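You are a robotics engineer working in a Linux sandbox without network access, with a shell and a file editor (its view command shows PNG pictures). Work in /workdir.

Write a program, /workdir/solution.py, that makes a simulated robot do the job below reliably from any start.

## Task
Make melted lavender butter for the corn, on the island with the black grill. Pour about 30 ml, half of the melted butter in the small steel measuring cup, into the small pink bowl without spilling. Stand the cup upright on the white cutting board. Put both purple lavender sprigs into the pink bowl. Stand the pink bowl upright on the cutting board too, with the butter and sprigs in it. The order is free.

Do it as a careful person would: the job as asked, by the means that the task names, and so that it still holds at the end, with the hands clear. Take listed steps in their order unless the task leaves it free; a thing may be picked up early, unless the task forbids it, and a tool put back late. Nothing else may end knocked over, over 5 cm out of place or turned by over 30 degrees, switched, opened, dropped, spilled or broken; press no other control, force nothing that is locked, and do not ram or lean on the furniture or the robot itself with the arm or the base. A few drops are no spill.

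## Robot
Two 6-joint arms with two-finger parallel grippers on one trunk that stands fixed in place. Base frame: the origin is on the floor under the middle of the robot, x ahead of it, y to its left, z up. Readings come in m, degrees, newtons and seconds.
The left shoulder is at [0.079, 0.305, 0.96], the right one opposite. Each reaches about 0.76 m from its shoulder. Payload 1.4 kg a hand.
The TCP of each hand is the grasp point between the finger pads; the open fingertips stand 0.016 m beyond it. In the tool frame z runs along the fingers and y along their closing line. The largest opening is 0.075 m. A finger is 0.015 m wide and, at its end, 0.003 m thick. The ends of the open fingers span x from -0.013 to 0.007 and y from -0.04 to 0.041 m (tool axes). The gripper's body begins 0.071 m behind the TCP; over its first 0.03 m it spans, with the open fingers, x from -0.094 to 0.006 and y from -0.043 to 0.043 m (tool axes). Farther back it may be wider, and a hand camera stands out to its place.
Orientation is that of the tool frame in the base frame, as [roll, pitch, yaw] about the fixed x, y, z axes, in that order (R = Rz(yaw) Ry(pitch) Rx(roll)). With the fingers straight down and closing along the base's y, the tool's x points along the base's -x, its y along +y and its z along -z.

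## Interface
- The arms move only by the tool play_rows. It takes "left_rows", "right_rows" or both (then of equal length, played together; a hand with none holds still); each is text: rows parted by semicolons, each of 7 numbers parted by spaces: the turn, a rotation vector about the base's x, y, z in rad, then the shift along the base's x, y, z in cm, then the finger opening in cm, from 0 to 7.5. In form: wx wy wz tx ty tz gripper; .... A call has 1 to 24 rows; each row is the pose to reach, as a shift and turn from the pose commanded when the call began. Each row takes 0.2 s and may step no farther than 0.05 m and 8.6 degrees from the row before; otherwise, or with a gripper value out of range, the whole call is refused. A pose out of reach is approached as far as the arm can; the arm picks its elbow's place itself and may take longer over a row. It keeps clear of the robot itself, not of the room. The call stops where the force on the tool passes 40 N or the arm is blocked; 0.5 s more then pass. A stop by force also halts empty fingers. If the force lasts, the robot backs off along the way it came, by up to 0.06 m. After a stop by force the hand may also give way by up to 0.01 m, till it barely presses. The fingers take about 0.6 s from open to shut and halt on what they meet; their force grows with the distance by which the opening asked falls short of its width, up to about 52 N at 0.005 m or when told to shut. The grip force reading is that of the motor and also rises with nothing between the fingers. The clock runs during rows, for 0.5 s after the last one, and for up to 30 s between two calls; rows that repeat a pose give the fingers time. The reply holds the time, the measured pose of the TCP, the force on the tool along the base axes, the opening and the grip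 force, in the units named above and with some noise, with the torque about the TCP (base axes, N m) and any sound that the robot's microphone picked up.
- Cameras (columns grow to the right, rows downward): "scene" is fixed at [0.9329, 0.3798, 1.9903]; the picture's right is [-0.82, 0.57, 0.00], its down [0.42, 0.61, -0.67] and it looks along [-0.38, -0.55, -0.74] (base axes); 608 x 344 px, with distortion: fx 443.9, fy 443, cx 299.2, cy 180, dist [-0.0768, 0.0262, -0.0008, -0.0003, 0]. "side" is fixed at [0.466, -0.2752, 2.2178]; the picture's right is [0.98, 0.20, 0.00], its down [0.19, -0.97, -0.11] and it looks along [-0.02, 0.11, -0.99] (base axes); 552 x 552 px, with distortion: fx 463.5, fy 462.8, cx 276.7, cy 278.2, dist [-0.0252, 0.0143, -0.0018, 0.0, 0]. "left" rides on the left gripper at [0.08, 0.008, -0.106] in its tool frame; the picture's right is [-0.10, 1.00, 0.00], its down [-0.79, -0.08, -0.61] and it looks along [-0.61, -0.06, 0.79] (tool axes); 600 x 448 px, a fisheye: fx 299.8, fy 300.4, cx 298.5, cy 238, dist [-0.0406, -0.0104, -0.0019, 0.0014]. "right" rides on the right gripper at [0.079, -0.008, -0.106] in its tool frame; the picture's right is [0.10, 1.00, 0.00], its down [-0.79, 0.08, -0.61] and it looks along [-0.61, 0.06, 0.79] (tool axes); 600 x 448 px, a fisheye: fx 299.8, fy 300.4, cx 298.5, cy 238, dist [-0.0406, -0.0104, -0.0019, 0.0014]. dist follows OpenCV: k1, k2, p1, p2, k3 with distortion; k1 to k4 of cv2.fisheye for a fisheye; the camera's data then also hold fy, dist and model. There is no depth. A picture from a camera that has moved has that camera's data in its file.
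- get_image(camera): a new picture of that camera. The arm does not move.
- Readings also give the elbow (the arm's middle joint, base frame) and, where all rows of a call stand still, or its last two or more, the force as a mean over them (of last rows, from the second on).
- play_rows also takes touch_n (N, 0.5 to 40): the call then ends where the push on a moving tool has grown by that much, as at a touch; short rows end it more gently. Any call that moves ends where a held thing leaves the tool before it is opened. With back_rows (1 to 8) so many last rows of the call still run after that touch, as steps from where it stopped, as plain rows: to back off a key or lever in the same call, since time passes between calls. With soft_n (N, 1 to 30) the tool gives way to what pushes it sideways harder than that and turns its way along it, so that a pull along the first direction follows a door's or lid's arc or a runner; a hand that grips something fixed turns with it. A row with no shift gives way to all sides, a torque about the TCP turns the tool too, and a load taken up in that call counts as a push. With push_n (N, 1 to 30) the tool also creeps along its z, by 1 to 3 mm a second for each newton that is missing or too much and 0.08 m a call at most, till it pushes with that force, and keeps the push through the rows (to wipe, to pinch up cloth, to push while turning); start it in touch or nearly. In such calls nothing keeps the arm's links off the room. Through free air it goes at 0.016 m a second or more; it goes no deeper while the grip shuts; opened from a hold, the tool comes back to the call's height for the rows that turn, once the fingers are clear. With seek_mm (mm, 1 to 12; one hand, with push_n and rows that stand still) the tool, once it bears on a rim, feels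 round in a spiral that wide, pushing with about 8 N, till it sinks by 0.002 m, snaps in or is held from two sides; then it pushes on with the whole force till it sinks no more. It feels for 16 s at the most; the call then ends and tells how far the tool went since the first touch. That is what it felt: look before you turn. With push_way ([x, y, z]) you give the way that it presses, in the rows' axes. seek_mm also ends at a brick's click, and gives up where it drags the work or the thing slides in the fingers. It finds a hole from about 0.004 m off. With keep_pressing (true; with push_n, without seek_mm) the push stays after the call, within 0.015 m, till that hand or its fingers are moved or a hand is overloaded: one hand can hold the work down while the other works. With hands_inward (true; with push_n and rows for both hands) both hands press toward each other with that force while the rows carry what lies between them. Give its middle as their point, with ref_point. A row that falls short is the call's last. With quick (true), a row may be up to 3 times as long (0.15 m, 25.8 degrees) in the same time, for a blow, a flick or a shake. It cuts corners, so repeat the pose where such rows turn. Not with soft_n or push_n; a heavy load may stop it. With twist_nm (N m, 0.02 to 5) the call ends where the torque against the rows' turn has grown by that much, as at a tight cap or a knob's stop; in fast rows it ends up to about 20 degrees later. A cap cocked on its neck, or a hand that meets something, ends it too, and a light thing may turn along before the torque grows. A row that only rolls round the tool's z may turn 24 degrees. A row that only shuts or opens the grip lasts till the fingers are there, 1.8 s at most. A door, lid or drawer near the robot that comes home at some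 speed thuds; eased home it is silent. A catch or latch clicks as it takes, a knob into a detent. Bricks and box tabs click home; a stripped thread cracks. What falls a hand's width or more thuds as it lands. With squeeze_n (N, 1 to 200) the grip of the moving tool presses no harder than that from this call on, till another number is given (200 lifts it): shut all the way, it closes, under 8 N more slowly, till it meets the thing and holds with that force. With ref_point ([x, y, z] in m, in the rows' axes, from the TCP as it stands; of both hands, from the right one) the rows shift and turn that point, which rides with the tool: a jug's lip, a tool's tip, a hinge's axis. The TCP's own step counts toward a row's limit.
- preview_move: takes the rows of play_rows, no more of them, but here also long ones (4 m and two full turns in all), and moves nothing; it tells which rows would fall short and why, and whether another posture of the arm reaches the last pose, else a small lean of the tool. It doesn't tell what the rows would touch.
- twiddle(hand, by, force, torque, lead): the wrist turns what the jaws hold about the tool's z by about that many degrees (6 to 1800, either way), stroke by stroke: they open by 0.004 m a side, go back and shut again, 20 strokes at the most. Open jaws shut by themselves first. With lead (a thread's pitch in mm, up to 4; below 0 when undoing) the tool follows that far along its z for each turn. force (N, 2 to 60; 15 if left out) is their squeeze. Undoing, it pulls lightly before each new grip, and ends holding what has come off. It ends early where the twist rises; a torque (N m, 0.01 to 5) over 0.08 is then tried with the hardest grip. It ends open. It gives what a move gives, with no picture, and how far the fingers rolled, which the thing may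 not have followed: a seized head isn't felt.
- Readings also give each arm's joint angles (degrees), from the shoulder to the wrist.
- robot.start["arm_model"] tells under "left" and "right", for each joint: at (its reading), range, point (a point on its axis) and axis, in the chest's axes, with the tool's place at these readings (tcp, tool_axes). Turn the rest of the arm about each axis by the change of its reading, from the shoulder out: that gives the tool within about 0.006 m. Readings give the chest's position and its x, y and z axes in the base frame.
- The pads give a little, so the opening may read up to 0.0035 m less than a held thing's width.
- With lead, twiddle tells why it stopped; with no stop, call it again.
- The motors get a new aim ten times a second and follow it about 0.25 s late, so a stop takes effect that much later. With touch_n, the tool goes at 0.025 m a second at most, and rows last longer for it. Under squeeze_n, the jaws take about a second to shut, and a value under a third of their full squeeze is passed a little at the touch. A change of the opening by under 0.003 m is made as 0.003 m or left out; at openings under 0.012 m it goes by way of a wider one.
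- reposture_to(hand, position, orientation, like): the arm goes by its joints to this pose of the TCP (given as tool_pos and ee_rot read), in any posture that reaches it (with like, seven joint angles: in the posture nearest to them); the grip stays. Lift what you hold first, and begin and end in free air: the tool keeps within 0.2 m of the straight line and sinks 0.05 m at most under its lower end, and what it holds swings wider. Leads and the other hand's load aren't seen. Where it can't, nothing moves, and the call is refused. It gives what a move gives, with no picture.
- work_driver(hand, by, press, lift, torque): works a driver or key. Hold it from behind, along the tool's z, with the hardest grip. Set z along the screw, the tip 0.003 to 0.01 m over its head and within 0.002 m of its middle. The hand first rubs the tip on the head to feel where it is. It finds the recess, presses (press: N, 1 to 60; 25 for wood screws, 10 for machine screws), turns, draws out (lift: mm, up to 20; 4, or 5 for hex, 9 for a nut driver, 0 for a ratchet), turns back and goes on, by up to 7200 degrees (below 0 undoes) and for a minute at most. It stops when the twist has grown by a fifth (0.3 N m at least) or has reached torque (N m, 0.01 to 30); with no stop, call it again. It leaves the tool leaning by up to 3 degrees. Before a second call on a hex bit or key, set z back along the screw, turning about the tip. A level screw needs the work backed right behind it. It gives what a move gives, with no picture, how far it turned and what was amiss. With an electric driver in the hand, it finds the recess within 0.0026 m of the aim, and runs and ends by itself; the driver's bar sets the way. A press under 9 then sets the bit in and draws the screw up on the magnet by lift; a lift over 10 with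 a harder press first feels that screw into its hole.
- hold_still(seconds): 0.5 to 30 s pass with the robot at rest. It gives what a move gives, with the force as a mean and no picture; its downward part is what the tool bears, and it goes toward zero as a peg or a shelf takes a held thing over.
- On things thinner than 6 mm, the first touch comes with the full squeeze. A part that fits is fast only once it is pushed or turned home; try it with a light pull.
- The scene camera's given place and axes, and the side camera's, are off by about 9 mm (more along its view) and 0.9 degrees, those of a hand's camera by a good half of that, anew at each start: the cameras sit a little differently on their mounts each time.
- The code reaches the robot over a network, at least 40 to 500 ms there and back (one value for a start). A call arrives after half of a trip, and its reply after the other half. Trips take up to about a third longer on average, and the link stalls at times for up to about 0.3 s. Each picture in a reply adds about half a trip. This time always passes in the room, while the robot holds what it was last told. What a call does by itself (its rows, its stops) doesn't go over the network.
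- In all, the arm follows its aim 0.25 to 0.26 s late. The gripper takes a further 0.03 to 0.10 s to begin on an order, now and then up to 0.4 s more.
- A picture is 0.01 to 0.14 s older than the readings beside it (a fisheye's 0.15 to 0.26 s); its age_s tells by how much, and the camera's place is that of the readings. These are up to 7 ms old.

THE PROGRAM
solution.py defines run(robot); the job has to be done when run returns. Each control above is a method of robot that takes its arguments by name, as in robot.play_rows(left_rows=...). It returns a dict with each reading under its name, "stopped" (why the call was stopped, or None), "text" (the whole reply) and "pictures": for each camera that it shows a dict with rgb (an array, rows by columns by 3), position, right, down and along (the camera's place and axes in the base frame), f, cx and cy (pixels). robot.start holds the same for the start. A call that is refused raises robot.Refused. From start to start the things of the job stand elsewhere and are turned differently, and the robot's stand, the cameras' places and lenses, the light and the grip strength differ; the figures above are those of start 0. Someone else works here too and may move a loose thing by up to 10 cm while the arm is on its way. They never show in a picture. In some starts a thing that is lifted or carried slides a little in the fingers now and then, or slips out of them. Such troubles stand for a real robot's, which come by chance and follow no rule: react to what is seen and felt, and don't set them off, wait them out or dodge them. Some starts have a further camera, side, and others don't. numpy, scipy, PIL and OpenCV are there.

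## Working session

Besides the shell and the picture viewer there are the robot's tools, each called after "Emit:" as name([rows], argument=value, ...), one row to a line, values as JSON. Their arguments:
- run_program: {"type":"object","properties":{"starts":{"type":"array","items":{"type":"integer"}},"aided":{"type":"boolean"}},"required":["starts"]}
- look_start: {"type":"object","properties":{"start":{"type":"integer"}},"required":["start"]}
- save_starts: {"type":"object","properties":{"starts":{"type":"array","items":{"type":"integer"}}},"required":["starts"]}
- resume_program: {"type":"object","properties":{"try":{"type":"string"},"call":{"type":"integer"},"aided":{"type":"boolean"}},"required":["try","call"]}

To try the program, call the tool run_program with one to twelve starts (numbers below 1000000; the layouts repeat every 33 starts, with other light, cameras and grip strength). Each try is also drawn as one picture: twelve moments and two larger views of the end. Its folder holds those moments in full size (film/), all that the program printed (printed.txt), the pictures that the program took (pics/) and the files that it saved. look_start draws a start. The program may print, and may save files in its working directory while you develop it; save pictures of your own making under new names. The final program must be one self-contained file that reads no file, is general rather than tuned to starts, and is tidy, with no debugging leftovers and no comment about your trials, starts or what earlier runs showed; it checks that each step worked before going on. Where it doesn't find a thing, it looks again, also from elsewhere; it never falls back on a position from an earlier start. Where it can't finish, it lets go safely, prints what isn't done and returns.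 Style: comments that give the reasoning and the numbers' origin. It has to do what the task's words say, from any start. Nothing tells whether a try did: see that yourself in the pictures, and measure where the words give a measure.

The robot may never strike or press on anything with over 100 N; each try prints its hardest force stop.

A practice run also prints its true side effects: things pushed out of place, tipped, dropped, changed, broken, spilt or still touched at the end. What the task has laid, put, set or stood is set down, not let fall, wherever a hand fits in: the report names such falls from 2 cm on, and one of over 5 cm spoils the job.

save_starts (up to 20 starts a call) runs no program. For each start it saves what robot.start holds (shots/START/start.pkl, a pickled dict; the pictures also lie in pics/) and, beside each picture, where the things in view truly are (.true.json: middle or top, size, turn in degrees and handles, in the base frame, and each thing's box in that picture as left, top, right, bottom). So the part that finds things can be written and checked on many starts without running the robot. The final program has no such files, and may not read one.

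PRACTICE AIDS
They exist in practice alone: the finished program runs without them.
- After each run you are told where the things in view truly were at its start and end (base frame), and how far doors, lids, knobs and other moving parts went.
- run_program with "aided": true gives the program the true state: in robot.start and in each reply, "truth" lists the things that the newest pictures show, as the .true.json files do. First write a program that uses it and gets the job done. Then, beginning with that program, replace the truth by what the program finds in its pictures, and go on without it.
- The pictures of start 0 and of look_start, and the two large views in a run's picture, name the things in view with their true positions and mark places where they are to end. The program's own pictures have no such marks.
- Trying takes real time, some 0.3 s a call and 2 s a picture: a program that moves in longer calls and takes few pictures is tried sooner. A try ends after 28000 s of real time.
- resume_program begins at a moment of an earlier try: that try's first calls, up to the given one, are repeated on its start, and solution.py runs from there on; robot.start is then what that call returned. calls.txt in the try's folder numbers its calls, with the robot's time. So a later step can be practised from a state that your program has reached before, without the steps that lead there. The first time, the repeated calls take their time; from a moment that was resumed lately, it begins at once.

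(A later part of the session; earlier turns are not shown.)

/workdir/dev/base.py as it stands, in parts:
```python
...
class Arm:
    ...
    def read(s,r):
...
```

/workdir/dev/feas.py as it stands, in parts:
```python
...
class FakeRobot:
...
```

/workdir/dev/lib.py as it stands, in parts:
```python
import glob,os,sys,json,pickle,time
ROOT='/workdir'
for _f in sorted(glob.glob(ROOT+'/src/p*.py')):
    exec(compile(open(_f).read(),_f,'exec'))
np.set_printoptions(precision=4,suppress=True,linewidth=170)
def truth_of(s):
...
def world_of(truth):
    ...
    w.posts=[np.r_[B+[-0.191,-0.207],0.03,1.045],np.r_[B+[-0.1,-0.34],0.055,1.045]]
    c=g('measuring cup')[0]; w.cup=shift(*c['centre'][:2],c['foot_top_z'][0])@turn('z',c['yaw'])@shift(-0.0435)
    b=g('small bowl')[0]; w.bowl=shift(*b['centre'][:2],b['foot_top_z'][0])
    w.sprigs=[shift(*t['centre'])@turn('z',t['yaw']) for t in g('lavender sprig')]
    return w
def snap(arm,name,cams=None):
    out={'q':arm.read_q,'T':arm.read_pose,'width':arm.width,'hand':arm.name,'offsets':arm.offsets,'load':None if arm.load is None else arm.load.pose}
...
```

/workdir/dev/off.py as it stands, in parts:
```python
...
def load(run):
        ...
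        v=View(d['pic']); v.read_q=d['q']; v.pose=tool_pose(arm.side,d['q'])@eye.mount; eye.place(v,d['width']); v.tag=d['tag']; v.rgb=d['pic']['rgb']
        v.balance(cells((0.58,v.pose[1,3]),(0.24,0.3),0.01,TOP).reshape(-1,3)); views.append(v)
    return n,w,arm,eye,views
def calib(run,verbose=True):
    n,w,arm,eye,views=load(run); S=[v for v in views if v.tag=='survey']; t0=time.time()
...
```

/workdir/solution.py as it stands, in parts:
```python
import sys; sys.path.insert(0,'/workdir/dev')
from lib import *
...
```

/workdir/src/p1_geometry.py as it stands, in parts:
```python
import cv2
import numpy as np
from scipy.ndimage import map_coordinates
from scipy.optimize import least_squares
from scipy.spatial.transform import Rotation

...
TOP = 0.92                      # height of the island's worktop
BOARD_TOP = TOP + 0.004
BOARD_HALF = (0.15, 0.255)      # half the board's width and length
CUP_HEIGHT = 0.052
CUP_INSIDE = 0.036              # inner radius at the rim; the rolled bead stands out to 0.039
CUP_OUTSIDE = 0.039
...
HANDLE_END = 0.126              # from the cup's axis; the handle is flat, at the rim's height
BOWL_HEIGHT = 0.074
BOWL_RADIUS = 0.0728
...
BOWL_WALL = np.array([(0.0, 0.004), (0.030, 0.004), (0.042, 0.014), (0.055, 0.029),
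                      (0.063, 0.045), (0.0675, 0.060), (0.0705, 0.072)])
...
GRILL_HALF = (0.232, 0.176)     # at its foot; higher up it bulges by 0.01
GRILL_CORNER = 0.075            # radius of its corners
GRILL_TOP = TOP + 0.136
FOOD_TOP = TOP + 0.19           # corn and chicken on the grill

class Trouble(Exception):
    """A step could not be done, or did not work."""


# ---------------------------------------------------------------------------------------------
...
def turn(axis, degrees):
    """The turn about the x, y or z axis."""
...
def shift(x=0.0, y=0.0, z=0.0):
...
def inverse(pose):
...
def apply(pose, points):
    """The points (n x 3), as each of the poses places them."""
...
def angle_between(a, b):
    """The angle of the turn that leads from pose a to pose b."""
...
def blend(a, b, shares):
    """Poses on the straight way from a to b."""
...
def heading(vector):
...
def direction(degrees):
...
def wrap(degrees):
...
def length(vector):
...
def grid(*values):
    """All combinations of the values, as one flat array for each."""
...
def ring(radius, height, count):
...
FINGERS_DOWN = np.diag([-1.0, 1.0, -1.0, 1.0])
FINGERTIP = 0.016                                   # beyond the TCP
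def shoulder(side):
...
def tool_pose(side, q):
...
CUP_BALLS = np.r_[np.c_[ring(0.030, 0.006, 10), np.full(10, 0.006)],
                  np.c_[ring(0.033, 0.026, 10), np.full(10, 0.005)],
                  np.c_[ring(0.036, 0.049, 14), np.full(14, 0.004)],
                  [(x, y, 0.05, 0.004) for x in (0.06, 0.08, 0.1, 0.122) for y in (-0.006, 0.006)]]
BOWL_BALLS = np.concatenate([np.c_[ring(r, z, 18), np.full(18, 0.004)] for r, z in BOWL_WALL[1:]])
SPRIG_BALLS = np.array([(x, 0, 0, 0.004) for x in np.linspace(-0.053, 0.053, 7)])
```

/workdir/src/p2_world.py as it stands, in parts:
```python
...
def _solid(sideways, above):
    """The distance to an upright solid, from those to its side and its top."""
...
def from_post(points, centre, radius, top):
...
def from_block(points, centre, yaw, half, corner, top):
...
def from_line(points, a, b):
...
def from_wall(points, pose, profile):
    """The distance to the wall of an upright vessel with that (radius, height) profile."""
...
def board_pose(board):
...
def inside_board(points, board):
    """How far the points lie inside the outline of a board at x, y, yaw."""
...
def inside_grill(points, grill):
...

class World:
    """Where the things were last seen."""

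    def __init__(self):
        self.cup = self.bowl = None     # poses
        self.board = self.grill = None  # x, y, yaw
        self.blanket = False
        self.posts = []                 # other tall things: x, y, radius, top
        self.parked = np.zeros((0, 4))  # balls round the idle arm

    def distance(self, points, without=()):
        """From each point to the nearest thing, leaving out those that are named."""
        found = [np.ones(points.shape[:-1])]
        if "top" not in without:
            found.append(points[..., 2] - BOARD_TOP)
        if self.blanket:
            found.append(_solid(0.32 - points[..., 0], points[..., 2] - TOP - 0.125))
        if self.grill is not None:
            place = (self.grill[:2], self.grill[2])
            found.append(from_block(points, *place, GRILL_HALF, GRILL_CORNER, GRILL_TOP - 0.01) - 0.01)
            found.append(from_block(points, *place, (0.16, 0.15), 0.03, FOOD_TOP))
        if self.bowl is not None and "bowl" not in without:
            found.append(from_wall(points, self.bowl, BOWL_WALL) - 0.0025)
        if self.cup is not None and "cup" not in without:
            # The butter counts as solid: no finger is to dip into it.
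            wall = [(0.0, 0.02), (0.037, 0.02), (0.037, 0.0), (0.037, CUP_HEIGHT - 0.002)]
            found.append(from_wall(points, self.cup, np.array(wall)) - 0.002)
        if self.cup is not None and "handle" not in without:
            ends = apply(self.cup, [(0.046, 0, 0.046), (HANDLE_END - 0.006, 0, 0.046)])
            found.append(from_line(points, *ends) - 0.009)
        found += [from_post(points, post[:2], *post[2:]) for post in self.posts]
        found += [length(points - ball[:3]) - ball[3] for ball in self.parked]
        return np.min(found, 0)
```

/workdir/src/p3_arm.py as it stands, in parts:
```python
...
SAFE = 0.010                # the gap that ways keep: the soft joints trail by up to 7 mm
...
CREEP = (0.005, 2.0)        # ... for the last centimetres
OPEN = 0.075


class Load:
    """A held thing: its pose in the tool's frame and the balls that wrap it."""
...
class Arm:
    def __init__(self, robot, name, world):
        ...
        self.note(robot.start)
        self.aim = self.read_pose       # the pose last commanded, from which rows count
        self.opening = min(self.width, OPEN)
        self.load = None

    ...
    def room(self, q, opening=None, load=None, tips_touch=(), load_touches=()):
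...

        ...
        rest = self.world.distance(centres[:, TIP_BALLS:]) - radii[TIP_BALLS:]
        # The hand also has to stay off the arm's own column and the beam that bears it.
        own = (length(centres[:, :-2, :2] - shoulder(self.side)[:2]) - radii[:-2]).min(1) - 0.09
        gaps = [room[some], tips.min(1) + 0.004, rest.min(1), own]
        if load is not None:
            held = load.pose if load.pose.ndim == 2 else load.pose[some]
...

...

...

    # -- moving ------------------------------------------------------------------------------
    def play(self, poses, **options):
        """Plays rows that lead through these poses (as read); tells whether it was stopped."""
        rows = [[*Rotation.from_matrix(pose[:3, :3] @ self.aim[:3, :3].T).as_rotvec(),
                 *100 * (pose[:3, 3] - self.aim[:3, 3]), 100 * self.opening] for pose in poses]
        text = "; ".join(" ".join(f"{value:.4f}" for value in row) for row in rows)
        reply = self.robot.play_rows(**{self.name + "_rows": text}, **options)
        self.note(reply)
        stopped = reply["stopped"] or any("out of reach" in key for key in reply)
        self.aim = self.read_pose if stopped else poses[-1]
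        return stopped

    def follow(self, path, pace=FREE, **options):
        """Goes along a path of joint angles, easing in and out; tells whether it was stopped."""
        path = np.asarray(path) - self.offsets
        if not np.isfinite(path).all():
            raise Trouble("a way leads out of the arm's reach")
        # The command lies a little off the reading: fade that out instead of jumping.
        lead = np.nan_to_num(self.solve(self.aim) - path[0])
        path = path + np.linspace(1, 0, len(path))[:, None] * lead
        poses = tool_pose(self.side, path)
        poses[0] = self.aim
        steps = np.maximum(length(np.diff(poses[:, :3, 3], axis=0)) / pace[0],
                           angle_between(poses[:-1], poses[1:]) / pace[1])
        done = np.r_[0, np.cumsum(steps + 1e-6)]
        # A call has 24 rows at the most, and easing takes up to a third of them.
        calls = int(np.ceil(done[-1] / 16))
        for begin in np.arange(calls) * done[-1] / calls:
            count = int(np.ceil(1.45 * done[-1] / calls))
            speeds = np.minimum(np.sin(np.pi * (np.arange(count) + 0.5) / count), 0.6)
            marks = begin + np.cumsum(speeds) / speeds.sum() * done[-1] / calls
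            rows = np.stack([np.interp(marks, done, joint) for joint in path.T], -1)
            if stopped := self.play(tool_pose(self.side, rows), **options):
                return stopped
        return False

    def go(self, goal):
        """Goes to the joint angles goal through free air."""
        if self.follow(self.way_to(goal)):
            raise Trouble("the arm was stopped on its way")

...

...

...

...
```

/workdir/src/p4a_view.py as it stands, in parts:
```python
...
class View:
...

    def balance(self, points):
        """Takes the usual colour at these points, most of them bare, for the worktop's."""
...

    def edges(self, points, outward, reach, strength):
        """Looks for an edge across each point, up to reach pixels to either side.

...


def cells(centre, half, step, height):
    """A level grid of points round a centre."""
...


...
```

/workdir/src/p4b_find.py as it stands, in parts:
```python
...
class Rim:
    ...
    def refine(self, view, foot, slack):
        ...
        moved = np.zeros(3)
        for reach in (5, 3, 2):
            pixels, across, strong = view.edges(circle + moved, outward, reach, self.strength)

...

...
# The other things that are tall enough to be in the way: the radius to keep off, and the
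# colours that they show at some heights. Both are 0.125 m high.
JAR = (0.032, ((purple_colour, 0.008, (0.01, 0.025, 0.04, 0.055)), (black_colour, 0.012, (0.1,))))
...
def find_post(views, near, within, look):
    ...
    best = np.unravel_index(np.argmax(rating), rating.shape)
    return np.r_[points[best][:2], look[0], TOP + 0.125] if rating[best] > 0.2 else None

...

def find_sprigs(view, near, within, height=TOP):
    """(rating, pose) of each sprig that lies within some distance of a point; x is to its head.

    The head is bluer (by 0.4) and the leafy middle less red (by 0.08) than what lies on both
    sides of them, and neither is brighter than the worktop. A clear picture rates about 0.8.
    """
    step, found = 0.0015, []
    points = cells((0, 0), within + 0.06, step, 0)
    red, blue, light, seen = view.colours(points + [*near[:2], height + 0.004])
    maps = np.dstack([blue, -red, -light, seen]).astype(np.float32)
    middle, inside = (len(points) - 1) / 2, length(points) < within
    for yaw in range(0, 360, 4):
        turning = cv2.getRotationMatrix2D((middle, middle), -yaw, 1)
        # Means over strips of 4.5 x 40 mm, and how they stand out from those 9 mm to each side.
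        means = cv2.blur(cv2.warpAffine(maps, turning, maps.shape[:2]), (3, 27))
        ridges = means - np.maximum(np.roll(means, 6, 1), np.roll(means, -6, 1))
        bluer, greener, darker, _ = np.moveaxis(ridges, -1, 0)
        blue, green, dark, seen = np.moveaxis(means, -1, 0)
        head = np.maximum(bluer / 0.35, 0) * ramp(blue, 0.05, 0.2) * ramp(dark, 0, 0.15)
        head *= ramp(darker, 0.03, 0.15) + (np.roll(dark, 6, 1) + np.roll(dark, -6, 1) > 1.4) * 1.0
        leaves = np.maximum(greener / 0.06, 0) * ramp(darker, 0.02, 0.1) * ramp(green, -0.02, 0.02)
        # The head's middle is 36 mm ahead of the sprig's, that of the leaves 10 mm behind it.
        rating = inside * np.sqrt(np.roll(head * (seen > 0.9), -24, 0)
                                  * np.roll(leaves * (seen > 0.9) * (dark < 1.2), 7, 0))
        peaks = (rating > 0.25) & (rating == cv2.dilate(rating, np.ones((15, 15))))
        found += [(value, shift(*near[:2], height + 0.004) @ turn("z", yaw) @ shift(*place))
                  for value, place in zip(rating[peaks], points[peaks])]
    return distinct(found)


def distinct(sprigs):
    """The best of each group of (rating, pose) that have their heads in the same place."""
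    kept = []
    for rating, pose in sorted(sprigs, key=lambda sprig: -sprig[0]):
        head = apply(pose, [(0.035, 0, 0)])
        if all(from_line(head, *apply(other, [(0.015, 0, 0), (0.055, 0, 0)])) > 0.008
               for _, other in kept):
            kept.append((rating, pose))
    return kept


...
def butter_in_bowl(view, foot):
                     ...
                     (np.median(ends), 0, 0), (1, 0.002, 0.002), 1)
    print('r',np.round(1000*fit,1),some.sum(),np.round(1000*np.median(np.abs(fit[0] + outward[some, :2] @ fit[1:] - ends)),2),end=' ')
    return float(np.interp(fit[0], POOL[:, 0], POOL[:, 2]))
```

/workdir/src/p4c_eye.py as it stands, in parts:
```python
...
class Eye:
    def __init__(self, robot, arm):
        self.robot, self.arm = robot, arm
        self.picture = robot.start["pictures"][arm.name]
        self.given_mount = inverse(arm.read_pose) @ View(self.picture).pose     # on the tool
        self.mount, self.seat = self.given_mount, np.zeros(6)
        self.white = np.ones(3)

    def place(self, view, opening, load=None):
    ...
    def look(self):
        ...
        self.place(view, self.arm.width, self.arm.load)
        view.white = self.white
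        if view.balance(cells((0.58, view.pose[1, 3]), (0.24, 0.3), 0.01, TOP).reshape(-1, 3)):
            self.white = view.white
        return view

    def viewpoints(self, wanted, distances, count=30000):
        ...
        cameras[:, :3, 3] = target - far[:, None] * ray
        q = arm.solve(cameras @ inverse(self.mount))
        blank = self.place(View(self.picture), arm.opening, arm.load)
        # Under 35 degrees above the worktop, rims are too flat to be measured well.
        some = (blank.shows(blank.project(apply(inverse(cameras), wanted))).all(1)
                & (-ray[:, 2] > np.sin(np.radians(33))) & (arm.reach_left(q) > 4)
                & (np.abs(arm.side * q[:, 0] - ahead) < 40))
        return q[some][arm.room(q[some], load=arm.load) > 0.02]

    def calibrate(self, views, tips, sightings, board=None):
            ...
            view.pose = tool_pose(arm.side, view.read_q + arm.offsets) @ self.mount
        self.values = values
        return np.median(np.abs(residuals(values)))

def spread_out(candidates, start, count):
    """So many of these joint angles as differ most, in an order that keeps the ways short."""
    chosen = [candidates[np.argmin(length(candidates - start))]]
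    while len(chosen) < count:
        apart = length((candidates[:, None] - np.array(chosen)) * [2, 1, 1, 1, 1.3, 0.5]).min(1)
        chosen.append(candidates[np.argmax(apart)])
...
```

```bash
cd /workdir && python3 - <<'E'
p='src/p4a_view.py'; s=open(p).read()
a=s.index('    def balance('); b=s.index('    def edges(')
s=s[:a]+'''    def bright_colours(self, points):
        """R, G and B at those of the points that are seen, and neither dark nor glaring."""
        pixels = self.pixels(points.reshape(-1, 3))
        rgb = (self.sample(pixels) * self.white)[self.shows(pixels)] + 1
        return rgb[(rgb.max(1) < 250) & (rgb[:, 1] > 0.55 * np.percentile(np.r_[rgb[:, 1], 0], 85))]

    def expose(self, white, points):
        """Takes the worktop's tint from white, and its brightness from where it shows."""
        rgb = self.bright_colours(points)
        bare = (np.abs(tint(rgb) - tint(white)) < 0.04).all(1)
        self.white = white * (np.median(rgb[bare, 1]) / white[1] if bare.sum() > 40 else 1)

'''+s[b:]
s=s.replace('''def cells(centre''','''def tint(rgb):
    return np.log(rgb[..., ::2] / rgb[..., 1:2])


def balance(views, points):
    """Finds the worktop's colour in views of one camera, from points that are mostly on it."""
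    rgb = np.concatenate([view.bright_colours(points) for view in views] + [[(170, 170, 170)]])
    tints = tint(rgb)
    # Board, bowl and towel are all bluer than the worktop, so it is the yellowest large cluster.
    crowd = (np.abs(tints[::len(tints) // 300 + 1, None] - tints) < 0.02).all(-1).sum(1)
    common = tints[::len(tints) // 300 + 1][crowd >= 0.5 * crowd.max()]
    middle = common[np.argmin(common[:, 1])]
    for _ in range(4):
        bare = (np.abs(tints - middle) < 0.035).all(1)
        middle = np.median(tints[bare], 0)
    white = np.exp(np.insert(middle, 1, 0)) * np.median(rgb[bare, 1])
    for view in views:
        view.expose(white, points)
    return white


def cells(centre''')
open(p,'w').write(s)
p='dev/off.py'; s=open(p).read()
s=s.replace("        v.balance(cells((0.58,v.pose[1,3]),(0.24,0.3),0.01,TOP).reshape(-1,3)); views.append(v)\n","        views.append(v)\n    balance(views,cells((w.bowl[:2,3]+w.cup[:2,3])/2,0.2,0.01,TOP))\n")
open(p,'w').write(s)
E
cd dev; python3 off.py; cat >> /tmp/v11.py <<'E'
for n in range(40):
    w=world_of(truth_of(n)); st=pickle.load(open(f'{ROOT}/shots/{n}/start.pkl','rb')); o=[]
    for k in ('scene','side'):
        v=View(st['pictures'][k]); x=bare(w,v)
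        a=tint(balance([v],cells((0.65,0),(0.33,0.8),0.02,TOP))); b=tint(balance([v],cells(w.bowl[:2,3]+[0,-0.1],0.25,0.01,TOP)))
        o.append(np.round(np.r_[a-x[:2],b-x[:2]],2))
    print(n,*o)
E
python3 /tmp/v11.py | grep -v bare | cut -c1-200
```

```text
0 14 0.21 [-0.  -0.3  0.4 -0.2 -2.1  1.9] [-0.7  2.9 -6.9 -0.4 -0.  -0.2] [-1.  8.] [-0.  7.] [ 4. 12.  0.] [-2.6 -1.9 -0.1] 11.4s
0 14 0.21 [-0.  -0.3  0.4 -0.2 -2.1  1.9] [-0.6  2.9 -6.9 -0.3 -0.  -0.2] [-1.  8.] [-0.  7.] [ 0. 12.  0.] [ 1.3 -1.8 -0.1] 12.9s
    z [-0.  1.  0. -0.  0.  1.  2.]    z [ 7.  2. -8. -2.  9.  1. 10.] edges [31, 35, 42, 27, 37, 39, 26]
12 14 0.24 [-0.  -0.3 -0.  -1.9 -1.9  1.2] [-0.1 -0.5 -9.  -0.5  0.1 -0.1] [9. 6.] [11.  7.] [20.  8. -0.] [-8.2 -0.8  1.1] 8.6s
12 14 0.23 [-0.  -0.3  0.  -1.9 -1.9  1.1] [-0.  -0.5 -9.1 -0.5  0.1 -0.1] [9. 6.] [11.  7.] [12.  8.  0.] [-0.1 -0.6  0.2] 10.1s
    z [-3. -0. -1. -1. -1. -0. -1.]    z [ 6.  5. -6.  2. 11.  3. 12.] edges [31, 37, 42, 35, 34, 36, 27]
16 14 0.24 [ 0.  -0.3  0.7  1.7  0.8 -2.3] [ 1.3 -2.9 -3.2 -0.2  0.1 -0.5] [-7. -3.] [-7. -3.] [-8. -4. -2.] [ 0.7 -0.1  1.4] 10.0s
16 14 0.25 [ 0.1 -0.3  0.8  1.6  0.8 -2.3] [ 1.2 -2.9 -3.  -0.2  0.1 -0.5] [-7. -3.] [-7. -3.] [-4. -4. -0.] [-2.9 -0.   0.5] 11.7s
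    z [-1.  1. -2. -0. -1. -2. -1.]    z [ 0.  1.  6.  6. 13. 11. -3.] edges [27, 36, 25, 40, 33, 36, 39]
2 14 0.25 [ 0.  -0.2  0.3 -0.3 -1.8 -2.7] [-1.3 -0.9 20.5  0.1  0.1  0.1] [ 6. -3.] [ 6. -4.] [-4. -4. -2.] [7.9 0.4 1.2] 10.9s
2 14 0.26 [ 0.  -0.2  0.3 -0.4 -1.8 -2.6] [-1.3 -0.8 20.4  0.1  0.1  0.1] [ 6. -3.] [ 6. -4.] [ 4. -4. -0.] [0.5 0.6 0.1] 12.2s
    z [ 1. -1.  2.  2.  1.  2.  2.]    z [1. 9. 0. 6. 8. 3. 1.] edges [23, 17, 21, 20, 18, 11, 16]
21 14 0.23 [-0.2 -0.1 -0.5  0.3  2.2  2.7] [-0.4 -3.4 -3.8 -0.3 -0.  -0.4] [ 4. -6.] [-2. -7.] [  0. -12.  -0.] [1.8 0.9 0.1] 13.8s
21 14 0.23 [-0.2 -0.1 -0.5  0.3  2.2  2.7] [-0.4 -3.4 -3.7 -0.3 -0.  -0.4] [ 4. -6.] [-2. -7.] [  4. -12.  -0.] [-2.2  0.9  0.1] 16.4s
    z [-3.  0. -1. -2. -4. -1. -0.]    z [ 13.   5. -10.   7.  13.   5.  12.] edges [34, 32, 35, 32, 38, 29, 26]
31 14 0.24 [-0.1 -0.4 -0.1 -0.9 -0.6  2.6] [ 0.6 -2.4 -4.6 -0.4 -0.  -0.3] [7. 4.] [6. 3.] [ 4.  8. -2.] [ 4.1 -2.8  1.3] 16.4s
31 14 0.25 [-0.1 -0.3 -0.2 -0.8 -0.6  2.6] [ 0.6 -2.5 -4.6 -0.4 -0.  -0.3] [7. 4.] [6. 3.] [8. 8. 0.] [ 0.3 -2.9 -0.5] 19.0s
    z [1. 2. 3. 1. 0. 1. 0.]    z [ 3. 19.  7.  3. -3.  4.  7.] edges [38, 15, 22, 35, 32, 25, 27]
7 14 0.30 [-0.2 -0.2  0.5 -5.2  3.4  6. ] [-1.3 -0.5 14.1 -0.1  0.6 -0. ] [17.  9.] [18. 11.] [16. 24.  0.] [ 3.3 -9.2  0. ] 11.4s
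7 14 0.32 [-0.1 -0.2  0.6 -5.2  3.4  6. ] [-1.2 -0.5 14.  -0.1  0.6 -0. ] [17.  9.] [18. 10.] [20. 16.  0.] [-0.6 -1.5 -0. ] 12.6s
    z [1. 6. 3. 4. 2. 4. 3.]    z [ 1.  4. 10. 10. -0.  6. -2.] edges [30, 23, 25, 25, 21, 26, 32]
0 used ['0.14/-0.44/178', '0.14/-0.44/143', '0.14/-0.44/162', '0.14/-0.44/147', '0.14/-0.44/152', '0.14/-0.44/156', '0.14/-0.44/143', '0.14/-0.44/170', '0.14/-0.44/143', '0.14/-0.44/158']
12 used ['0.12/-0.37/188', '0.12/-0.37/161', '0.12/-0.37/163', '0.12/-0.37/166', '0.12/-0.37/179', '0.12/-0.37/184', '0.12/-0.37/169', '0.12/-0.37/161', '0.12/-0.37/186', '0.12/-0.37/164']
16 used ['0.09/-0.37/184', '0.09/-0.37/179', '0.09/-0.37/197', '0.09/-0.37/193', '0.09/-0.37/181', '0.09/-0.37/189', '0.09/-0.37/209', '0.09/-0.37/197', '0.09/-0.37/166', '0.09/-0.37/155']
2 used ['0.14/-0.46/180', '0.14/-0.46/176', '0.14/-0.46/177', '0.14/-0.46/168', '0.14/-0.46/169', '0.14/-0.46/182', '0.14/-0.46/177', '0.14/-0.46/172', '0.14/-0.46/178', '0.14/-0.46/166']
21 used ['0.12/-0.37/194', '0.12/-0.37/147', '0.12/-0.37/161', '0.12/-0.37/160', '0.12/-0.37/173', '0.12/-0.37/188', '0.12/-0.37/161', '0.12/-0.37/168', '0.12/-0.37/196', '0.12/-0.37/178']
31 used ['0.17/-0.44/163', '0.17/-0.44/132', '0.17/-0.44/152', '0.17/-0.44/144', '0.17/-0.44/134', '0.17/-0.44/142', '0.17/-0.44/148', '0.17/-0.44/149', '0.17/-0.44/135', '0.17/-0.44/147']
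7 used ['0.17/-0.42/178', '0.17/-0.42/173', '0.17/-0.42/156', '0.17/-0.42/144', '0.17/-0.42/158', '0.17/-0.42/160', '0.17/-0.42/159', '0.17/-0.42/167', '0.17/-0.42/146', '0.17/-0.42/147']
['0.14/-0.44/159', '0.14/-0.45/163', '0.14/-0.45/150', '0.14/-0.45/161', '0.14/-0.45/153', '0.14/-0.46/166', '0.14/-0.46/174', '0.15/-0.45/120', '0.15/-0.44/129', '0.15/-0.45/127', '0.14/-0.45/137', '
0 [-0.    0.01 -0.    0.01] [ 0.   -0.01  0.   -0.  ]
1 [ 0.   -0.02  0.   -0.  ] [ 0.   -0.01  0.    0.  ]
2 [ 0.   -0.02  0.   -0.01] [ 0.   -0.   -0.    0.01]
3 [ 0.  0. -0.  0.] [ 0.   -0.01 -0.    0.02]
4 [ 0.    0.   -0.    0.01] [ 0.   -0.01  0.   -0.01]
5 [-0.    0.01 -0.    0.  ] [ 0.   -0.01 -0.   -0.  ]
6 [-0.    0.01 -0.    0.01] [ 0.   -0.01  0.   -0.01]
7 [ 0.   -0.01  0.   -0.01] [ 0. -0.  0. -0.]
8 [ 0.   -0.03  0.   -0.02] [ 0.   -0.01  0.   -0.01]
9 [-0.   -0.01  0.   -0.01] [-0. -0. -0. -0.]
10 [ 0.    0.   -0.    0.01] [-0.    0.01 -0.    0.  ]
11 [-0.    0.   -0.    0.01] [ 0. -0.  0.  0.]
12 [ 0.   -0.02  0.   -0.01] [-0.    0.01 -0.    0.01]
13 [-0.  0. -0.  0.] [ 0.  0. -0.  0.]
14 [-0.  0. -0.  0.] [ 0. -0. -0. -0.]
15 [-0.    0.01 -0.    0.01] [ 0.  0. -0.  0.]
16 [-0.  0.  0.  0.] [ 0. -0. -0.  0.]
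17 [ 0.01 -0.02  0.   -0.  ] [ 0.   -0.01 -0.   -0.  ]
18 [ 0.   -0.01  0.   -0.01] [ 0.1  -0.06 -0.    0.  ]
19 [ 0.   -0.01 -0.   -0.  ] [-0.    0.   -0.    0.01]
20 [ 0. -0.  0.  0.] [ 0.  0. -0.  0.]
21 [-0. -0. -0.  0.] [ 0.   -0.01  0.   -0.01]
22 [ 0.   -0.02  0.   -0.01] [ 0.   -0.01  0.   -0.01]
23 [ 0.   -0.02  0.   -0.01] [ 0.   -0.01  0.   -0.  ]
24 [-0.01  0.01 -0.    0.01] [ 0.   -0.   -0.    0.01]
25 [-0.    0.01 -0.    0.01] [-0.   -0.01 -0.   -0.  ]
26 [-0.  0. -0.  0.] [-0. -0.  0. -0.]
27 [ 0.  0. -0.  0.] [-0.  0.  0. -0.]
28 [ 0. -0. -0.  0.] [ 0. -0.  0. -0.]
29 [ 0.   -0.03  0.   -0.02] [ 0.   -0.01 -0.   -0.  ]
30 [-0.    0.01 -0.    0.01] [ 0.   -0.01 -0.   -0.  ]
31 [ 0.01 -0.04 -0.    0.01] [ 0. -0. -0.  0.]
32 [-0.    0.01 -0.    0.01] [ 0.   -0.03  0.   -0.02]
33 [ 0.   -0.02 -0.   -0.01] [ 0.   -0.01 -0.   -0.  ]
34 [ 0.01 -0.03 -0.   -0.01] [ 0. -0.  0. -0.]
35 [ 0.13 -0.33 -0.    0.  ] [ 0. -0.  0. -0.]
36 [ 0.   -0.01  0.   -0.01] [-0.    0.01 -0.    0.01]
37 [-0.   -0.   -0.   -0.01] [ 0.   -0.01 -0.   -0.  ]
38 [ 0. -0. -0.  0.] [ 0.  0. -0.  0.]
39 [-0.    0.   -0.    0.01] [-0.  0. -0. -0.]
```

```bash
cd /workdir && python3 - <<'E'
p='src/p2_world.py'; s=open(p).read()
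a=s.index('class World:')
s=s[:a]+'''class World:
    """Where the things were last seen."""

    def __init__(self):
        self.at = {}                    # the poses of "cup" and "bowl", unless they are in the hand
        self.sprigs = []                # the poses of those that lie loose
        self.board = self.grill = None  # x, y, yaw
        self.posts = []                 # other tall things: x, y, radius, top
        self.unsure = True              # while so, the arm keeps above all that stands about

    def footing(self, point):
        """The height of what a thing stands on there."""
        return BOARD_TOP if inside_board(point, self.board) > 0 else TOP

    def distance(self, points, without=()):
        """From each point to the nearest thing, leaving out those that are named."""
        found = [np.ones(points.shape[:-1])]
        if "top" not in without:
            found.append(points[..., 2] - BOARD_TOP)
        if self.unsure:
            # The island begins just ahead of the hands as they stand at the start.
            found.append(_solid(0.32 - points[..., 0], points[..., 2] - POST_TOP))
        if self.grill is not None:
            place = (self.grill[:2], self.grill[2])
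            found.append(from_block(points, *place, GRILL_HALF, GRILL_CORNER, GRILL_TOP - 0.01)
                         - 0.01)
            found.append(from_block(points, *place, (0.16, 0.15), 0.03, FOOD_TOP))
        if "bowl" in self.at and "bowl" not in without:
            found.append(from_wall(points, self.at["bowl"], BOWL_WALL) - 0.0025)
        if "cup" in self.at and "cup" not in without:
            # The butter counts as solid: no finger is to dip into it.
            wall = [(0.0, 0.02), (0.037, 0.02), (0.037, 0.0), (0.037, CUP_HEIGHT - 0.002)]
            found.append(from_wall(points, self.at["cup"], np.array(wall)) - 0.002)
        if "cup" in self.at:
            ends = apply(self.at["cup"], [(0.046, 0, 0.046), (HANDLE_END - 0.006, 0, 0.046)])
            found.append(from_line(points, *ends) - 0.009)
        found += [from_post(points, post[:2], *post[2:]) for post in self.posts]
        return np.min(found, 0)
'''
open(p,'w').write(s)
p='src/p1_geometry.py'; s=open(p).read()
s=s.replace("\n\n\nclass Trouble","\nPOST_TOP = TOP + 0.125          # the jar and the mug\n\n\nclass Trouble")
open(p,'w').write(s)
p='src/p4b_find.py'; s=open(p).read()
s=s.replace("look[0], TOP + 0.125]","look[0], POST_TOP]").replace(" Both are 0.125 m high.","")
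s=s.replace("    print('r',np.round(1000*fit,1),some.sum(),np.round(1000*np.median(np.abs(fit[0] + outward[some, :2] @ fit[1:] - ends)),2),end=' ')\n","")
s=s.replace('''        for reach in (5, 3, 2):
            pixels, across, strong = view.edges(circle''','''        # The search is good to a tenth of the radius, which takes more pixels from close by.
        widest = max(5, round(0.1 * self.radius * view.focal[0] / length(foot - view.pose[:3, 3])))
        for reach in (widest, 5, 3, 2):
            pixels, across, strong = view.edges(circle''')
a=s.index('def find_sprigs('); b=s.index('def distinct(')
s=s[:a]+'''def find_sprigs(view, near, within, height=TOP):
    """(rating, pose) of each sprig within some distance of a point; x points to its head."""
    points = cells(near, within + 0.04, 0.003, height + 0.004)
    red, blue, light, seen = view.colours(points)
    blue = (blue * seen).astype(np.float32)
    spots = (cv2.blur(blue, (3, 3)) - cv2.blur(blue, (11, 11))) * (blue > 0.12) * (light < 0)
    peaks = (spots > 0.06) & (spots == cv2.dilate(spots, np.ones((21, 21))))
    heads = points[peaks][np.argsort(-spots[peaks])[:8]]
    found = [sprig for head in heads for sprig in sprigs_by(view, head)]
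    return distinct([sprig for sprig in found if length(sprig[1][:2, 3] - near[:2]) < within])


def sprigs_by(view, spot):
    """The sprigs that have their heads near a blue spot.

    The head is bluer (by 0.4) and the leafy middle less red (by 0.08) than what lies on both
    sides of them, and neither is brighter than the worktop. A clear picture rates about 0.8.
    """
    points, found = cells((0, 0), 0.11, 0.0015, 0), []
    red, blue, light, seen = view.colours(points + spot)
    maps = np.dstack([blue, -red, -light, seen]).astype(np.float32)
    middle, near = (len(points) - 1) / 2, length(points + [0.036, 0, 0]) < 0.042
    for yaw in range(0, 360, 4):
        turning = cv2.getRotationMatrix2D((middle, middle), -yaw, 1)
        # Means over strips of 4.5 x 40 mm, and how they stand out from those 9 mm to each side.
        means = cv2.blur(cv2.warpAffine(maps, turning, maps.shape[:2]), (3, 27))
        beside = np.maximum(np.roll(means, 6, 1), np.roll(means, -6, 1))
        bluer, greener, darker, _ = np.moveaxis(means - beside, -1, 0)
        blue, green, dark, seen = np.moveaxis(means, -1, 0)
        head = np.maximum(bluer / 0.35, 0) * ramp(blue, 0.05, 0.2) * ramp(dark, 0, 0.15)
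        # A head that juts out over the island's edge has the dark floor behind it.
        head *= np.maximum(ramp(darker, 0.03, 0.15), beside[..., 2] > 0.6)
        leaves = np.maximum(greener / 0.06, 0) * ramp(darker, 0.02, 0.1) * ramp(green, -0.02, 0.02)
        # The head's middle is 36 mm ahead of the sprig's, that of the leaves 10 mm behind it.
        rating = near * np.sqrt(np.roll(head * (seen > 0.9), -24, 0)
                                * np.roll(leaves * (seen > 0.9) * (dark < 1.2), 7, 0))
        peaks = (rating > 0.25) & (rating == cv2.dilate(rating, np.ones((15, 15))))
        found += [(value, shift(*spot) @ turn("z", yaw) @ shift(*place))
                  for value, place in zip(rating[peaks], points[peaks])]
    return found


'''+s[b:]
s+='''

def heads_in_bowl(view, foot):
    """About how many heads of lavender lie in the bowl, each covering some 2.4 square cm."""
    points = cells(foot, 0.066, 0.001, foot[2] + 0.045)
    red, blue, light, seen = view.colours(points)
    inside = seen & (length(points[..., :2] - foot[:2]) < 0.066)
    pink = np.median(blue[inside & (blue > -0.1)]) if (inside & (blue > -0.1)).any() else 0
    return (inside & (blue > pink + 0.12) & (light < -0.1)).sum() / 240
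'''
open(p,'w').write(s)

p='src/p3_arm.py'; s=open(p).read()
s=s.replace('''OPEN = 0.075
''','''OPEN = 0.075
# Degrees by which friction holds each joint behind its aim, in the sense in which it last moved.
FRICTION = np.array([0.22, 0.38, 0.28, 0.28, 0.42, 0.32])
''')
s=s.replace("        self.aim = self.read_pose       # the pose last commanded, from which rows count\n","        self.sense = np.zeros(6)        # in which each joint last moved, from -1 to 1\n")
s=s.replace('''        # The hand also has to stay off the arm's own column and the beam that bears it.
        own = (length(centres[:, :-2, :2] - shoulder(self.side)[:2]) - radii[:-2]).min(1) - 0.09
        gaps = [room[some], tips.min(1) + 0.004, rest.min(1), own]
''','''        gaps = [room[some], tips.min(1) + 0.004, rest.min(1)]
        # The hand also has to stay off the arm's own column, and well off the other arm.
        for side, radius in ((self.side, 0.09), (-self.side, 0.16)):
            apart = length(centres[:, :-2, :2] - shoulder(side)[:2]) - radii[:-2]
            gaps.append(apart.min(1) - radius)
''')
a=s.index('    # -- moving ---')
s=s[:a]+'''    # -- moving ------------------------------------------------------------------------------
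    def play(self, start, poses, **options):
        """Plays rows that lead from the pose start through these poses."""
        rows = [[*Rotation.from_matrix(pose[:3, :3] @ start[:3, :3].T).as_rotvec(),
                 *100 * (pose[:3, 3] - start[:3, 3]), 100 * self.opening] for pose in poses]
        text = "; ".join(" ".join(f"{value:.4f}" for value in row) for row in rows)
        reply = self.robot.play_rows(**{self.name + "_rows": text}, **options)
        self.note(reply)
        if reply["stopped"]:
            raise Trouble(f"the arm was stopped: {reply['stopped']}")
        if any("out of reach" in key for key in reply):
            raise Trouble("a pose was out of the arm's reach")
        self.check_load()

    def check_load(self):
        # Empty fingers read under 0.8 mm; the thinnest hold, on the cup's wall, reads 2 mm.
        if self.load is not None and self.width < EMPTY:
            raise Trouble("the fingers hold nothing")

    def follow(self, path, pace=FREE):
        """Goes along a path of joint angles that begins at the present ones, easing in and out.

        Rows count from the last command, so whatever lead that has for a load's sag is kept.
        """
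        path = np.asarray(path) - self.offsets
        if not np.isfinite(path).all():
            raise Trouble("a way leads out of the arm's reach")
        senses = [self.sense]
        for step in np.diff(path, axis=0):
            senses.append(np.clip(senses[-1] + step / 0.3, -1, 1))
        path, self.sense = path + FRICTION * senses, senses[-1]
        poses = tool_pose(self.side, path)
        steps = np.maximum(length(np.diff(poses[:, :3, 3], axis=0)) / pace[0],
                           angle_between(poses[:-1], poses[1:]) / pace[1])
        done, start = np.r_[0, np.cumsum(steps + 1e-6)], poses[0]
        # A call has 24 rows at the most, and easing takes up to a third of them.
        calls = int(np.ceil(done[-1] / 16))
        for begin in np.arange(calls) * done[-1] / calls:
            count = int(np.ceil(1.45 * done[-1] / calls))
            speeds = np.minimum(np.sin(np.pi * (np.arange(count) + 0.5) / count), 0.6)
            marks = begin + np.cumsum(speeds) / speeds.sum() * done[-1] / calls
            rows = tool_pose(self.side, np.stack([np.interp(marks, done, q) for q in path.T], -1))
            self.play(start, rows)
            start = rows[-1]

    def go(self, goal):
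        """Goes to the joint angles goal through free air."""
        self.follow(self.way_to(goal))

    def slide(self, goal, within=0.002, tries=4, pace=CREEP):
        """Moves the tool straight to a pose, and goes on while friction or sag leave it short."""
        for _ in range(tries):
            # A turn counts by what it moves a vessel's far side, 6 cm away.
            if max(length((goal - self.pose)[:3, 3]), angle_between(goal, self.pose) / 1000) < within:
                return
            self.follow(self.solve(blend(self.pose, goal, np.linspace(0, 1, 12))), pace)

    def rise(self, height):
        """Goes straight up, or up and back along the fingers, as far as the arm reaches."""
        up, back = grid(height * np.array([1, 0.75, 0.5, 0.25]), (0, 0.02, 0.04))
        goals = shift(z=up) @ self.pose @ shift(z=-back)
        room = self.room(self.solve(goals), load=self.load, load_touches=("top",))
        best = np.argmax(np.minimum(room, SAFE) + 0.1 * up - 0.02 * back)
        if self.reach_left(self.solve(goals[best])) > 1:
            self.slide(goals[best], 0.008, 2, STEADY)

    def stay(self, rows, **options):
        self.play(np.eye(4), [np.eye(4)] * rows, **options)

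    def press(self, lowest):
        """Sinks with a light push till the tool rests on something, or is below lowest."""
        while (height := self.pose[2, 3]) > lowest:
            # Through free air, four such rows sink by about 18 mm.
            self.stay(4, push_n=3, push_way=[0, 0, -1])
            if height - self.pose[2, 3] < 0.004:
                return True
        return False

    def grip(self, opening, squeeze=200):
        self.opening = opening
        self.stay(3, squeeze_n=squeeze)

    def wait(self, seconds):
        self.note(self.robot.hold_still(seconds=seconds))
        self.check_load()
'''
s=s.replace("OPEN = 0.075\n","OPEN, EMPTY = 0.075, 0.0012\n")
open(p,'w').write(s)

p='src/p4c_eye.py'; s=open(p).read()
s=s.replace("        self.picture = robot.start[\"pictures\"][arm.name]\n        self.given_mount = inverse(arm.read_pose) @ View(self.picture).pose     # on the tool\n","        self.first = View(robot.start[\"pictures\"][arm.name])\n        self.given_mount = inverse(arm.read_pose) @ self.first.pose     # on the tool\n")
s=s.replace("        self.white = np.ones(3)\n","        self.white = None\n")
s=s.replace('''        view.white = self.white
        if view.balance(cells((0.58, view.pose[1, 3]), (0.24, 0.3), 0.01, TOP).reshape(-1, 3)):
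            self.white = view.white
        return view
''','''        worktop = cells((0.58, view.pose[1, 3]), (0.24, 0.3), 0.01, TOP)
        if self.white is None:
            balance([view], worktop)
        else:
            view.expose(self.white, worktop)
        return view

    def sight(self, opening, load=None):
        """Gives a test of whether points would be in the picture from poses of the tool."""
        blank = copy.copy(self.first)
        blank.clear = blank.clear.copy()
        self.place(blank, opening, load)
        return lambda tool, points: blank.shows(
            blank.project(apply(inverse(tool @ self.mount), points)))
''')
s=s.replace('''        q = arm.solve(cameras @ inverse(self.mount))
        blank = self.place(View(self.picture), arm.opening, arm.load)
        # Under 35 degrees above the worktop, rims are too flat to be measured well.
        some = (blank.shows(blank.project(apply(inverse(cameras), wanted))).all(1)
                & (-ray[:, 2] > np.sin(np.radians(33))) & (arm.reach_left(q) > 4)
                & (np.abs(arm.side * q[:, 0] - ahead) < 40))
        return q[some][arm.room(q[some], load=arm.load) > 0.02]
''','''        tools = cameras @ inverse(self.mount)
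        q = arm.solve(tools)
        # From under 33 degrees above the worktop, rims are too flat to be measured well.
        q = q[self.sight(arm.opening)(tools, wanted).all(1) & (-ray[:, 2] > np.sin(np.radians(33)))
              & (arm.reach_left(q) > 4) & (np.abs(arm.side * q[:, 0] - ahead) < 40)]
        # The fingers stay above the bowl's rim, wherever someone may put the bowl meanwhile.
        q = q[tool_pose(arm.side, q)[:, 2, 3] > TOP + BOWL_HEIGHT + 0.04]
        return q[arm.room(q) > 0.02]
''')
s=s.replace("        self.values = values\n","")
open(p,'w').write(s)
p='src/p1_geometry.py'; s=open(p).read()
s=s.replace("import cv2\n","import copy\n\nimport cv2\n").replace("from scipy.optimize import least_squares\n","")
open(p,'w').write(s)
E
cat > src/p5_plans.py <<'E'


# ---------------------------------------------------------------------------------------------
# Choosing grasps. Cup and bowl are both wider than the gripper opens, so each is pinched by its
# wall, with one finger inside, above the butter. The pads then bear the weight's torque by
# pressure, not by friction, and the grasp is free to go round the rim to where the arm reaches.
# A plan's worth is its least room (m), plus a little for what else is wished for.
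# ---------------------------------------------------------------------------------------------
STRADDLE = 0.034        # the opening with which the fingers go down on both sides of a wall
SHUT = 0.004            # about what they stand open on it
SPRIG_OPENING = 0.024
AMPLE = 0.022           # more room than this makes a plan no better
CARRY = 0.03            # a vessel is lifted by this much before it goes anywhere
TILTS = np.array([25, 45, 58, 70])      # a pour is checked at these tilts of the cup


class Vessel:
    """pinch: radius, height and outward lean of the wall where the TCP takes it.

    hover: how far above that the fingertips are higher than any rim. droop: degrees by which
    the weight tips it in the grip, which no reading shows. foot: the radius that it stands on.
    """

    def __init__(self, name, rim, balls, pinch, hover, droop, foot):
        self.name, self.rim, self.balls, self.pinch = name, rim, balls, pinch
        self.hover, self.droop, self.foot = hover, droop, foot

    def grasps(self, around, pitch, facing):
        """Poses of the tool that pinch the wall, in the vessel's frame.

        around: where on the rim; pitch: the turn about the closing line, which is free;
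        facing: 0 or 180, the side on which the camera is.
        """
        radius, height, lean = self.pinch
        return (turn("z", around) @ shift(radius, 0, height) @ turn("y", lean)
                @ turn("z", facing + 90) @ turn("y", -pitch) @ FINGERS_DOWN)

    def above(self, grasp, height):
        """The pose, in the vessel's frame, from which the fingers come down along the wall."""
        out = grasp[..., :2, 3] / self.pinch[0] * height * np.tan(np.radians(self.pinch[2]))
        return shift(out[..., 0], out[..., 1], height) @ grasp

    def load(self, grasp):
        """The vessel as it hangs in the fingers."""
        hinge = turn("z", heading(grasp[:2, 3])) @ shift(self.pinch[0], 0, self.pinch[1])
        return Load(inverse(grasp) @ hinge @ turn("y", -self.droop) @ inverse(hinge), self.balls)


CUP = Vessel("cup", CUP_RIM, CUP_BALLS, (0.037, CUP_HEIGHT - 0.009, 0), 0.065, 4, 0.039)
BOWL = Vessel("bowl", BOWL_RIM, BOWL_BALLS, (0.0675, BOWL_HEIGHT - 0.014, 15), 0.055, 3, 0.05)


def grasp_room(arm, vessel, grasps):
    """The room that the arm has on its way down to these grasps and at the lift."""
    poses = [vessel.above(grasps, height) for height in (0, 0.02, vessel.hover)]
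    q = arm.solve(arm.world.at[vessel.name] @ np.stack(poses, -3))
    return arm.room(q, STRADDLE, tips_touch=(vessel.name,)).min(-1)


def pouring_pose(bowl, spout, towards, tilt):
    """The cup's pose when it pours over the point spout of its rim, towards a heading.

    The lip stays over the bowl's middle, as low as leaves the foot 15 mm over the bowl's rim.
    """
    over_rim = np.interp(tilt, [0, 25, 45, 60], [0.074, 0.052, 0.034, 0.024])
    return (shift(bowl[0, 3], bowl[1, 3], bowl[2, 3] + BOWL_HEIGHT + over_rim) @ turn("z", towards)
            @ turn("y", tilt) @ shift(-CUP_INSIDE, 0, -CUP_HEIGHT) @ turn("z", -spout))


def best_pour(eye, load):
    """The worth, spout and heading of the best way to pour with the cup so held."""
    arm, bowl = eye.arm, eye.arm.world.at["bowl"]
    pinch = heading(inverse(load.pose)[:2, 3])
    spout, towards = grid(np.arange(-180, 180, 15), np.arange(-180, 180, 15))
    cups = pouring_pose(bowl, spout[:, None], towards[:, None], TILTS)
    tools = cups @ inverse(load.pose)
    q = arm.solve(tools)
    # The butter must run neither over the fingers nor along the handle.
    some = ((np.abs(wrap(spout - pinch)) >= 95) & (np.abs(spout) >= 75)
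            & (arm.reach_left(q).min(1) > 2))
    if not some.any():
        return -1, 0, 0
    spout, towards, cups, tools, q = (a[some] for a in (spout, towards, cups, tools, q))
    room = arm.room(q, SHUT, load, load_touches=("bowl",)).min(1)
    handle = from_wall(apply(cups, CUP_BALLS[-8:, :3]), bowl, BOWL_WALL).min((1, 2)) - 0.007
    # The camera has to see about half of the bowl's rim, and of the pool's edge within it.
    in_sight, pool = eye.sight(SHUT, load), apply(bowl, ring(0.035, 0.009, 24))
    rim_seen = in_sight(tools[:, :3], apply(bowl, ring(BOWL_RADIUS, BOWL_HEIGHT, 24)))
    cameras = (tools[:, 2] @ eye.mount)[:, None, :3, 3]
    pool_seen = in_sight(tools[:, 2], pool) & BOWL_RIM.lets_see(pool, cameras, bowl[:3, 3])
    seen = np.minimum(rim_seen.mean(2).min(1), pool_seen.mean(1))
    worth = (np.minimum(np.minimum(room, handle), AMPLE) - 0.04 * np.maximum(0.6 - seen, 0)
             - 0.00002 * (180 - np.abs(wrap(spout - pinch))))
    best = np.argmax(worth)
    return worth[best], spout[best], towards[best]


def board_places(arm, vessel, load, keep_free=None):
    """Worth and pose of the places on the board at which a vessel so held can be stood.

    keep_free: spots, of which it is to leave at least one to the bowl and the hand on it.
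    """
    board = arm.world.board
    across, along, yaw = grid(np.arange(-0.12, 0.121, 0.015), np.arange(-0.21, 0.211, 0.03),
                              np.arange(-180, 180, 15))
    places = board_pose(board) @ shift(across, along) @ turn("z", yaw)
    inside = inside_board(places[:, :3, 3], board) - vessel.foot
    tools = (places @ inverse(load.pose))[:, None]
    q = arm.solve(shift(z=np.array([0, CARRY])) @ tools)
    some = (inside > 0.012) & (arm.reach_left(q).min(1) > 2)
    places, inside, q = places[some], inside[some], q[some]
    room = np.minimum(arm.room(q, SHUT, load, load_touches=("top",)).min(1),
                      arm.room(q[:, 0], STRADDLE))
    worth = np.minimum(room, AMPLE) - 0.4 * np.maximum(0.04 - inside, 0)
    if keep_free is not None and len(keep_free):
        ends = apply(places, [(0, 0, 0), (HANDLE_END - CUP_OUTSIDE, 0, 0)])[..., None, :2]
        worth -= 0.15 * np.maximum(0.19 - length(ends - keep_free).min(1).max(1), 0)
    return worth, places


def best_grasp(arm, vessel, worth_of, dislike):
    """The grasp on a vessel that leaves most room, both at the grasp and in what follows.

    worth_of(load, needed) rates what follows, and may give up once that is less than needed.
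    """
    around, pitch, facing = grid(np.arange(-180, 180, 15), np.arange(0, 51, 10), (0, 180))
    grasps = vessel.grasps(around, pitch, facing)
    room = np.minimum(grasp_room(arm, vessel, grasps), AMPLE)
    # A little chance in the choice keeps a second try from being just like the first.
    bonus = arm.random.uniform(0, 0.001, len(room)) - dislike(around)
    pose, best = arm.world.at.pop(vessel.name), (-1, None)
    for k in np.argsort(-room - bonus):
        if room[k] < 0.003 or room[k] + bonus[k] < best[0] + 0.003:
            break
        worth = min(room[k], worth_of(vessel.load(grasps[k]), best[0] - bonus[k])) + bonus[k]
        best = max(best, (worth, grasps[k]), key=lambda plan: plan[0])
    arm.world.at[vessel.name] = pose
    if best[0] < -0.02:
        raise Trouble(f"no grasp on the {vessel.name} will do")
    return best[1]


def sprig_grasps(along, pitch, lean, facing):
    """Poses of the tool, in a sprig's frame, whose lowest corner is level with its underside."""
    poses = turn("x", lean) @ turn("z", facing) @ turn("y", -pitch) @ FINGERS_DOWN
    corners = apply(poses, [(-0.008, 0, FINGERTIP), (0.007, 0, FINGERTIP)])
    lowest = np.take_along_axis(corners, corners[..., 2].argmin(-1)[..., None, None], -2)[..., 0, :]
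    tip = np.where(np.abs(pitch)[..., None] < 8, corners.mean(-2), lowest)
    return shift(along - tip[..., 0], -tip[..., 1], -0.004 - lowest[..., 2]) @ poses


SPRIG_HOVER = 0.085


def best_sprig_grasp(eye, sprig):
    """The grasp that is clear of everything, as near to the middle and to upright as may be."""
    arm = eye.arm
    along, pitch, lean, facing = grid((-0.012, 0, 0.012, 0.024), np.arange(-40, 51, 10),
                                      np.arange(-30, 31, 5), (0, 180))
    grasps = sprig_grasps(along, pitch, lean, facing)
    tools = shift(z=np.array([0, 0.03, SPRIG_HOVER])) @ (sprig @ grasps)[:, None]
    room = arm.room(arm.solve(tools), SPRIG_OPENING, tips_touch=("top",)).min(1)
    tips = apply(tools[:, 0], fingertips(SPRIG_OPENING))
    for other in arm.world.sprigs:
        if other is not sprig:
            apart = from_line(tips, *apply(other, SPRIG_BALLS[[0, -1], :3])).min(1)
            room = np.minimum(room, apart)
    seen = eye.sight(SPRIG_OPENING)(tools[:, 2], apply(sprig, SPRIG_BALLS[1:, :3])).mean(1)
    worth = (np.minimum(room, 0.012) + 0.004 * seen - 0.00025 * np.abs(lean)
             - 0.00005 * np.abs(pitch - 10) - 0.1 * np.abs(along)
             + arm.random.uniform(0, 0.001, len(room)))
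    for k in np.argsort(-worth)[:30]:
        if room[k] > 0.001 and best_release(arm, inverse(grasps[k]), [])[0] > 0.004:
            return grasps[k]
    raise Trouble("no grasp on the sprig will do")


def best_release(arm, held, others):
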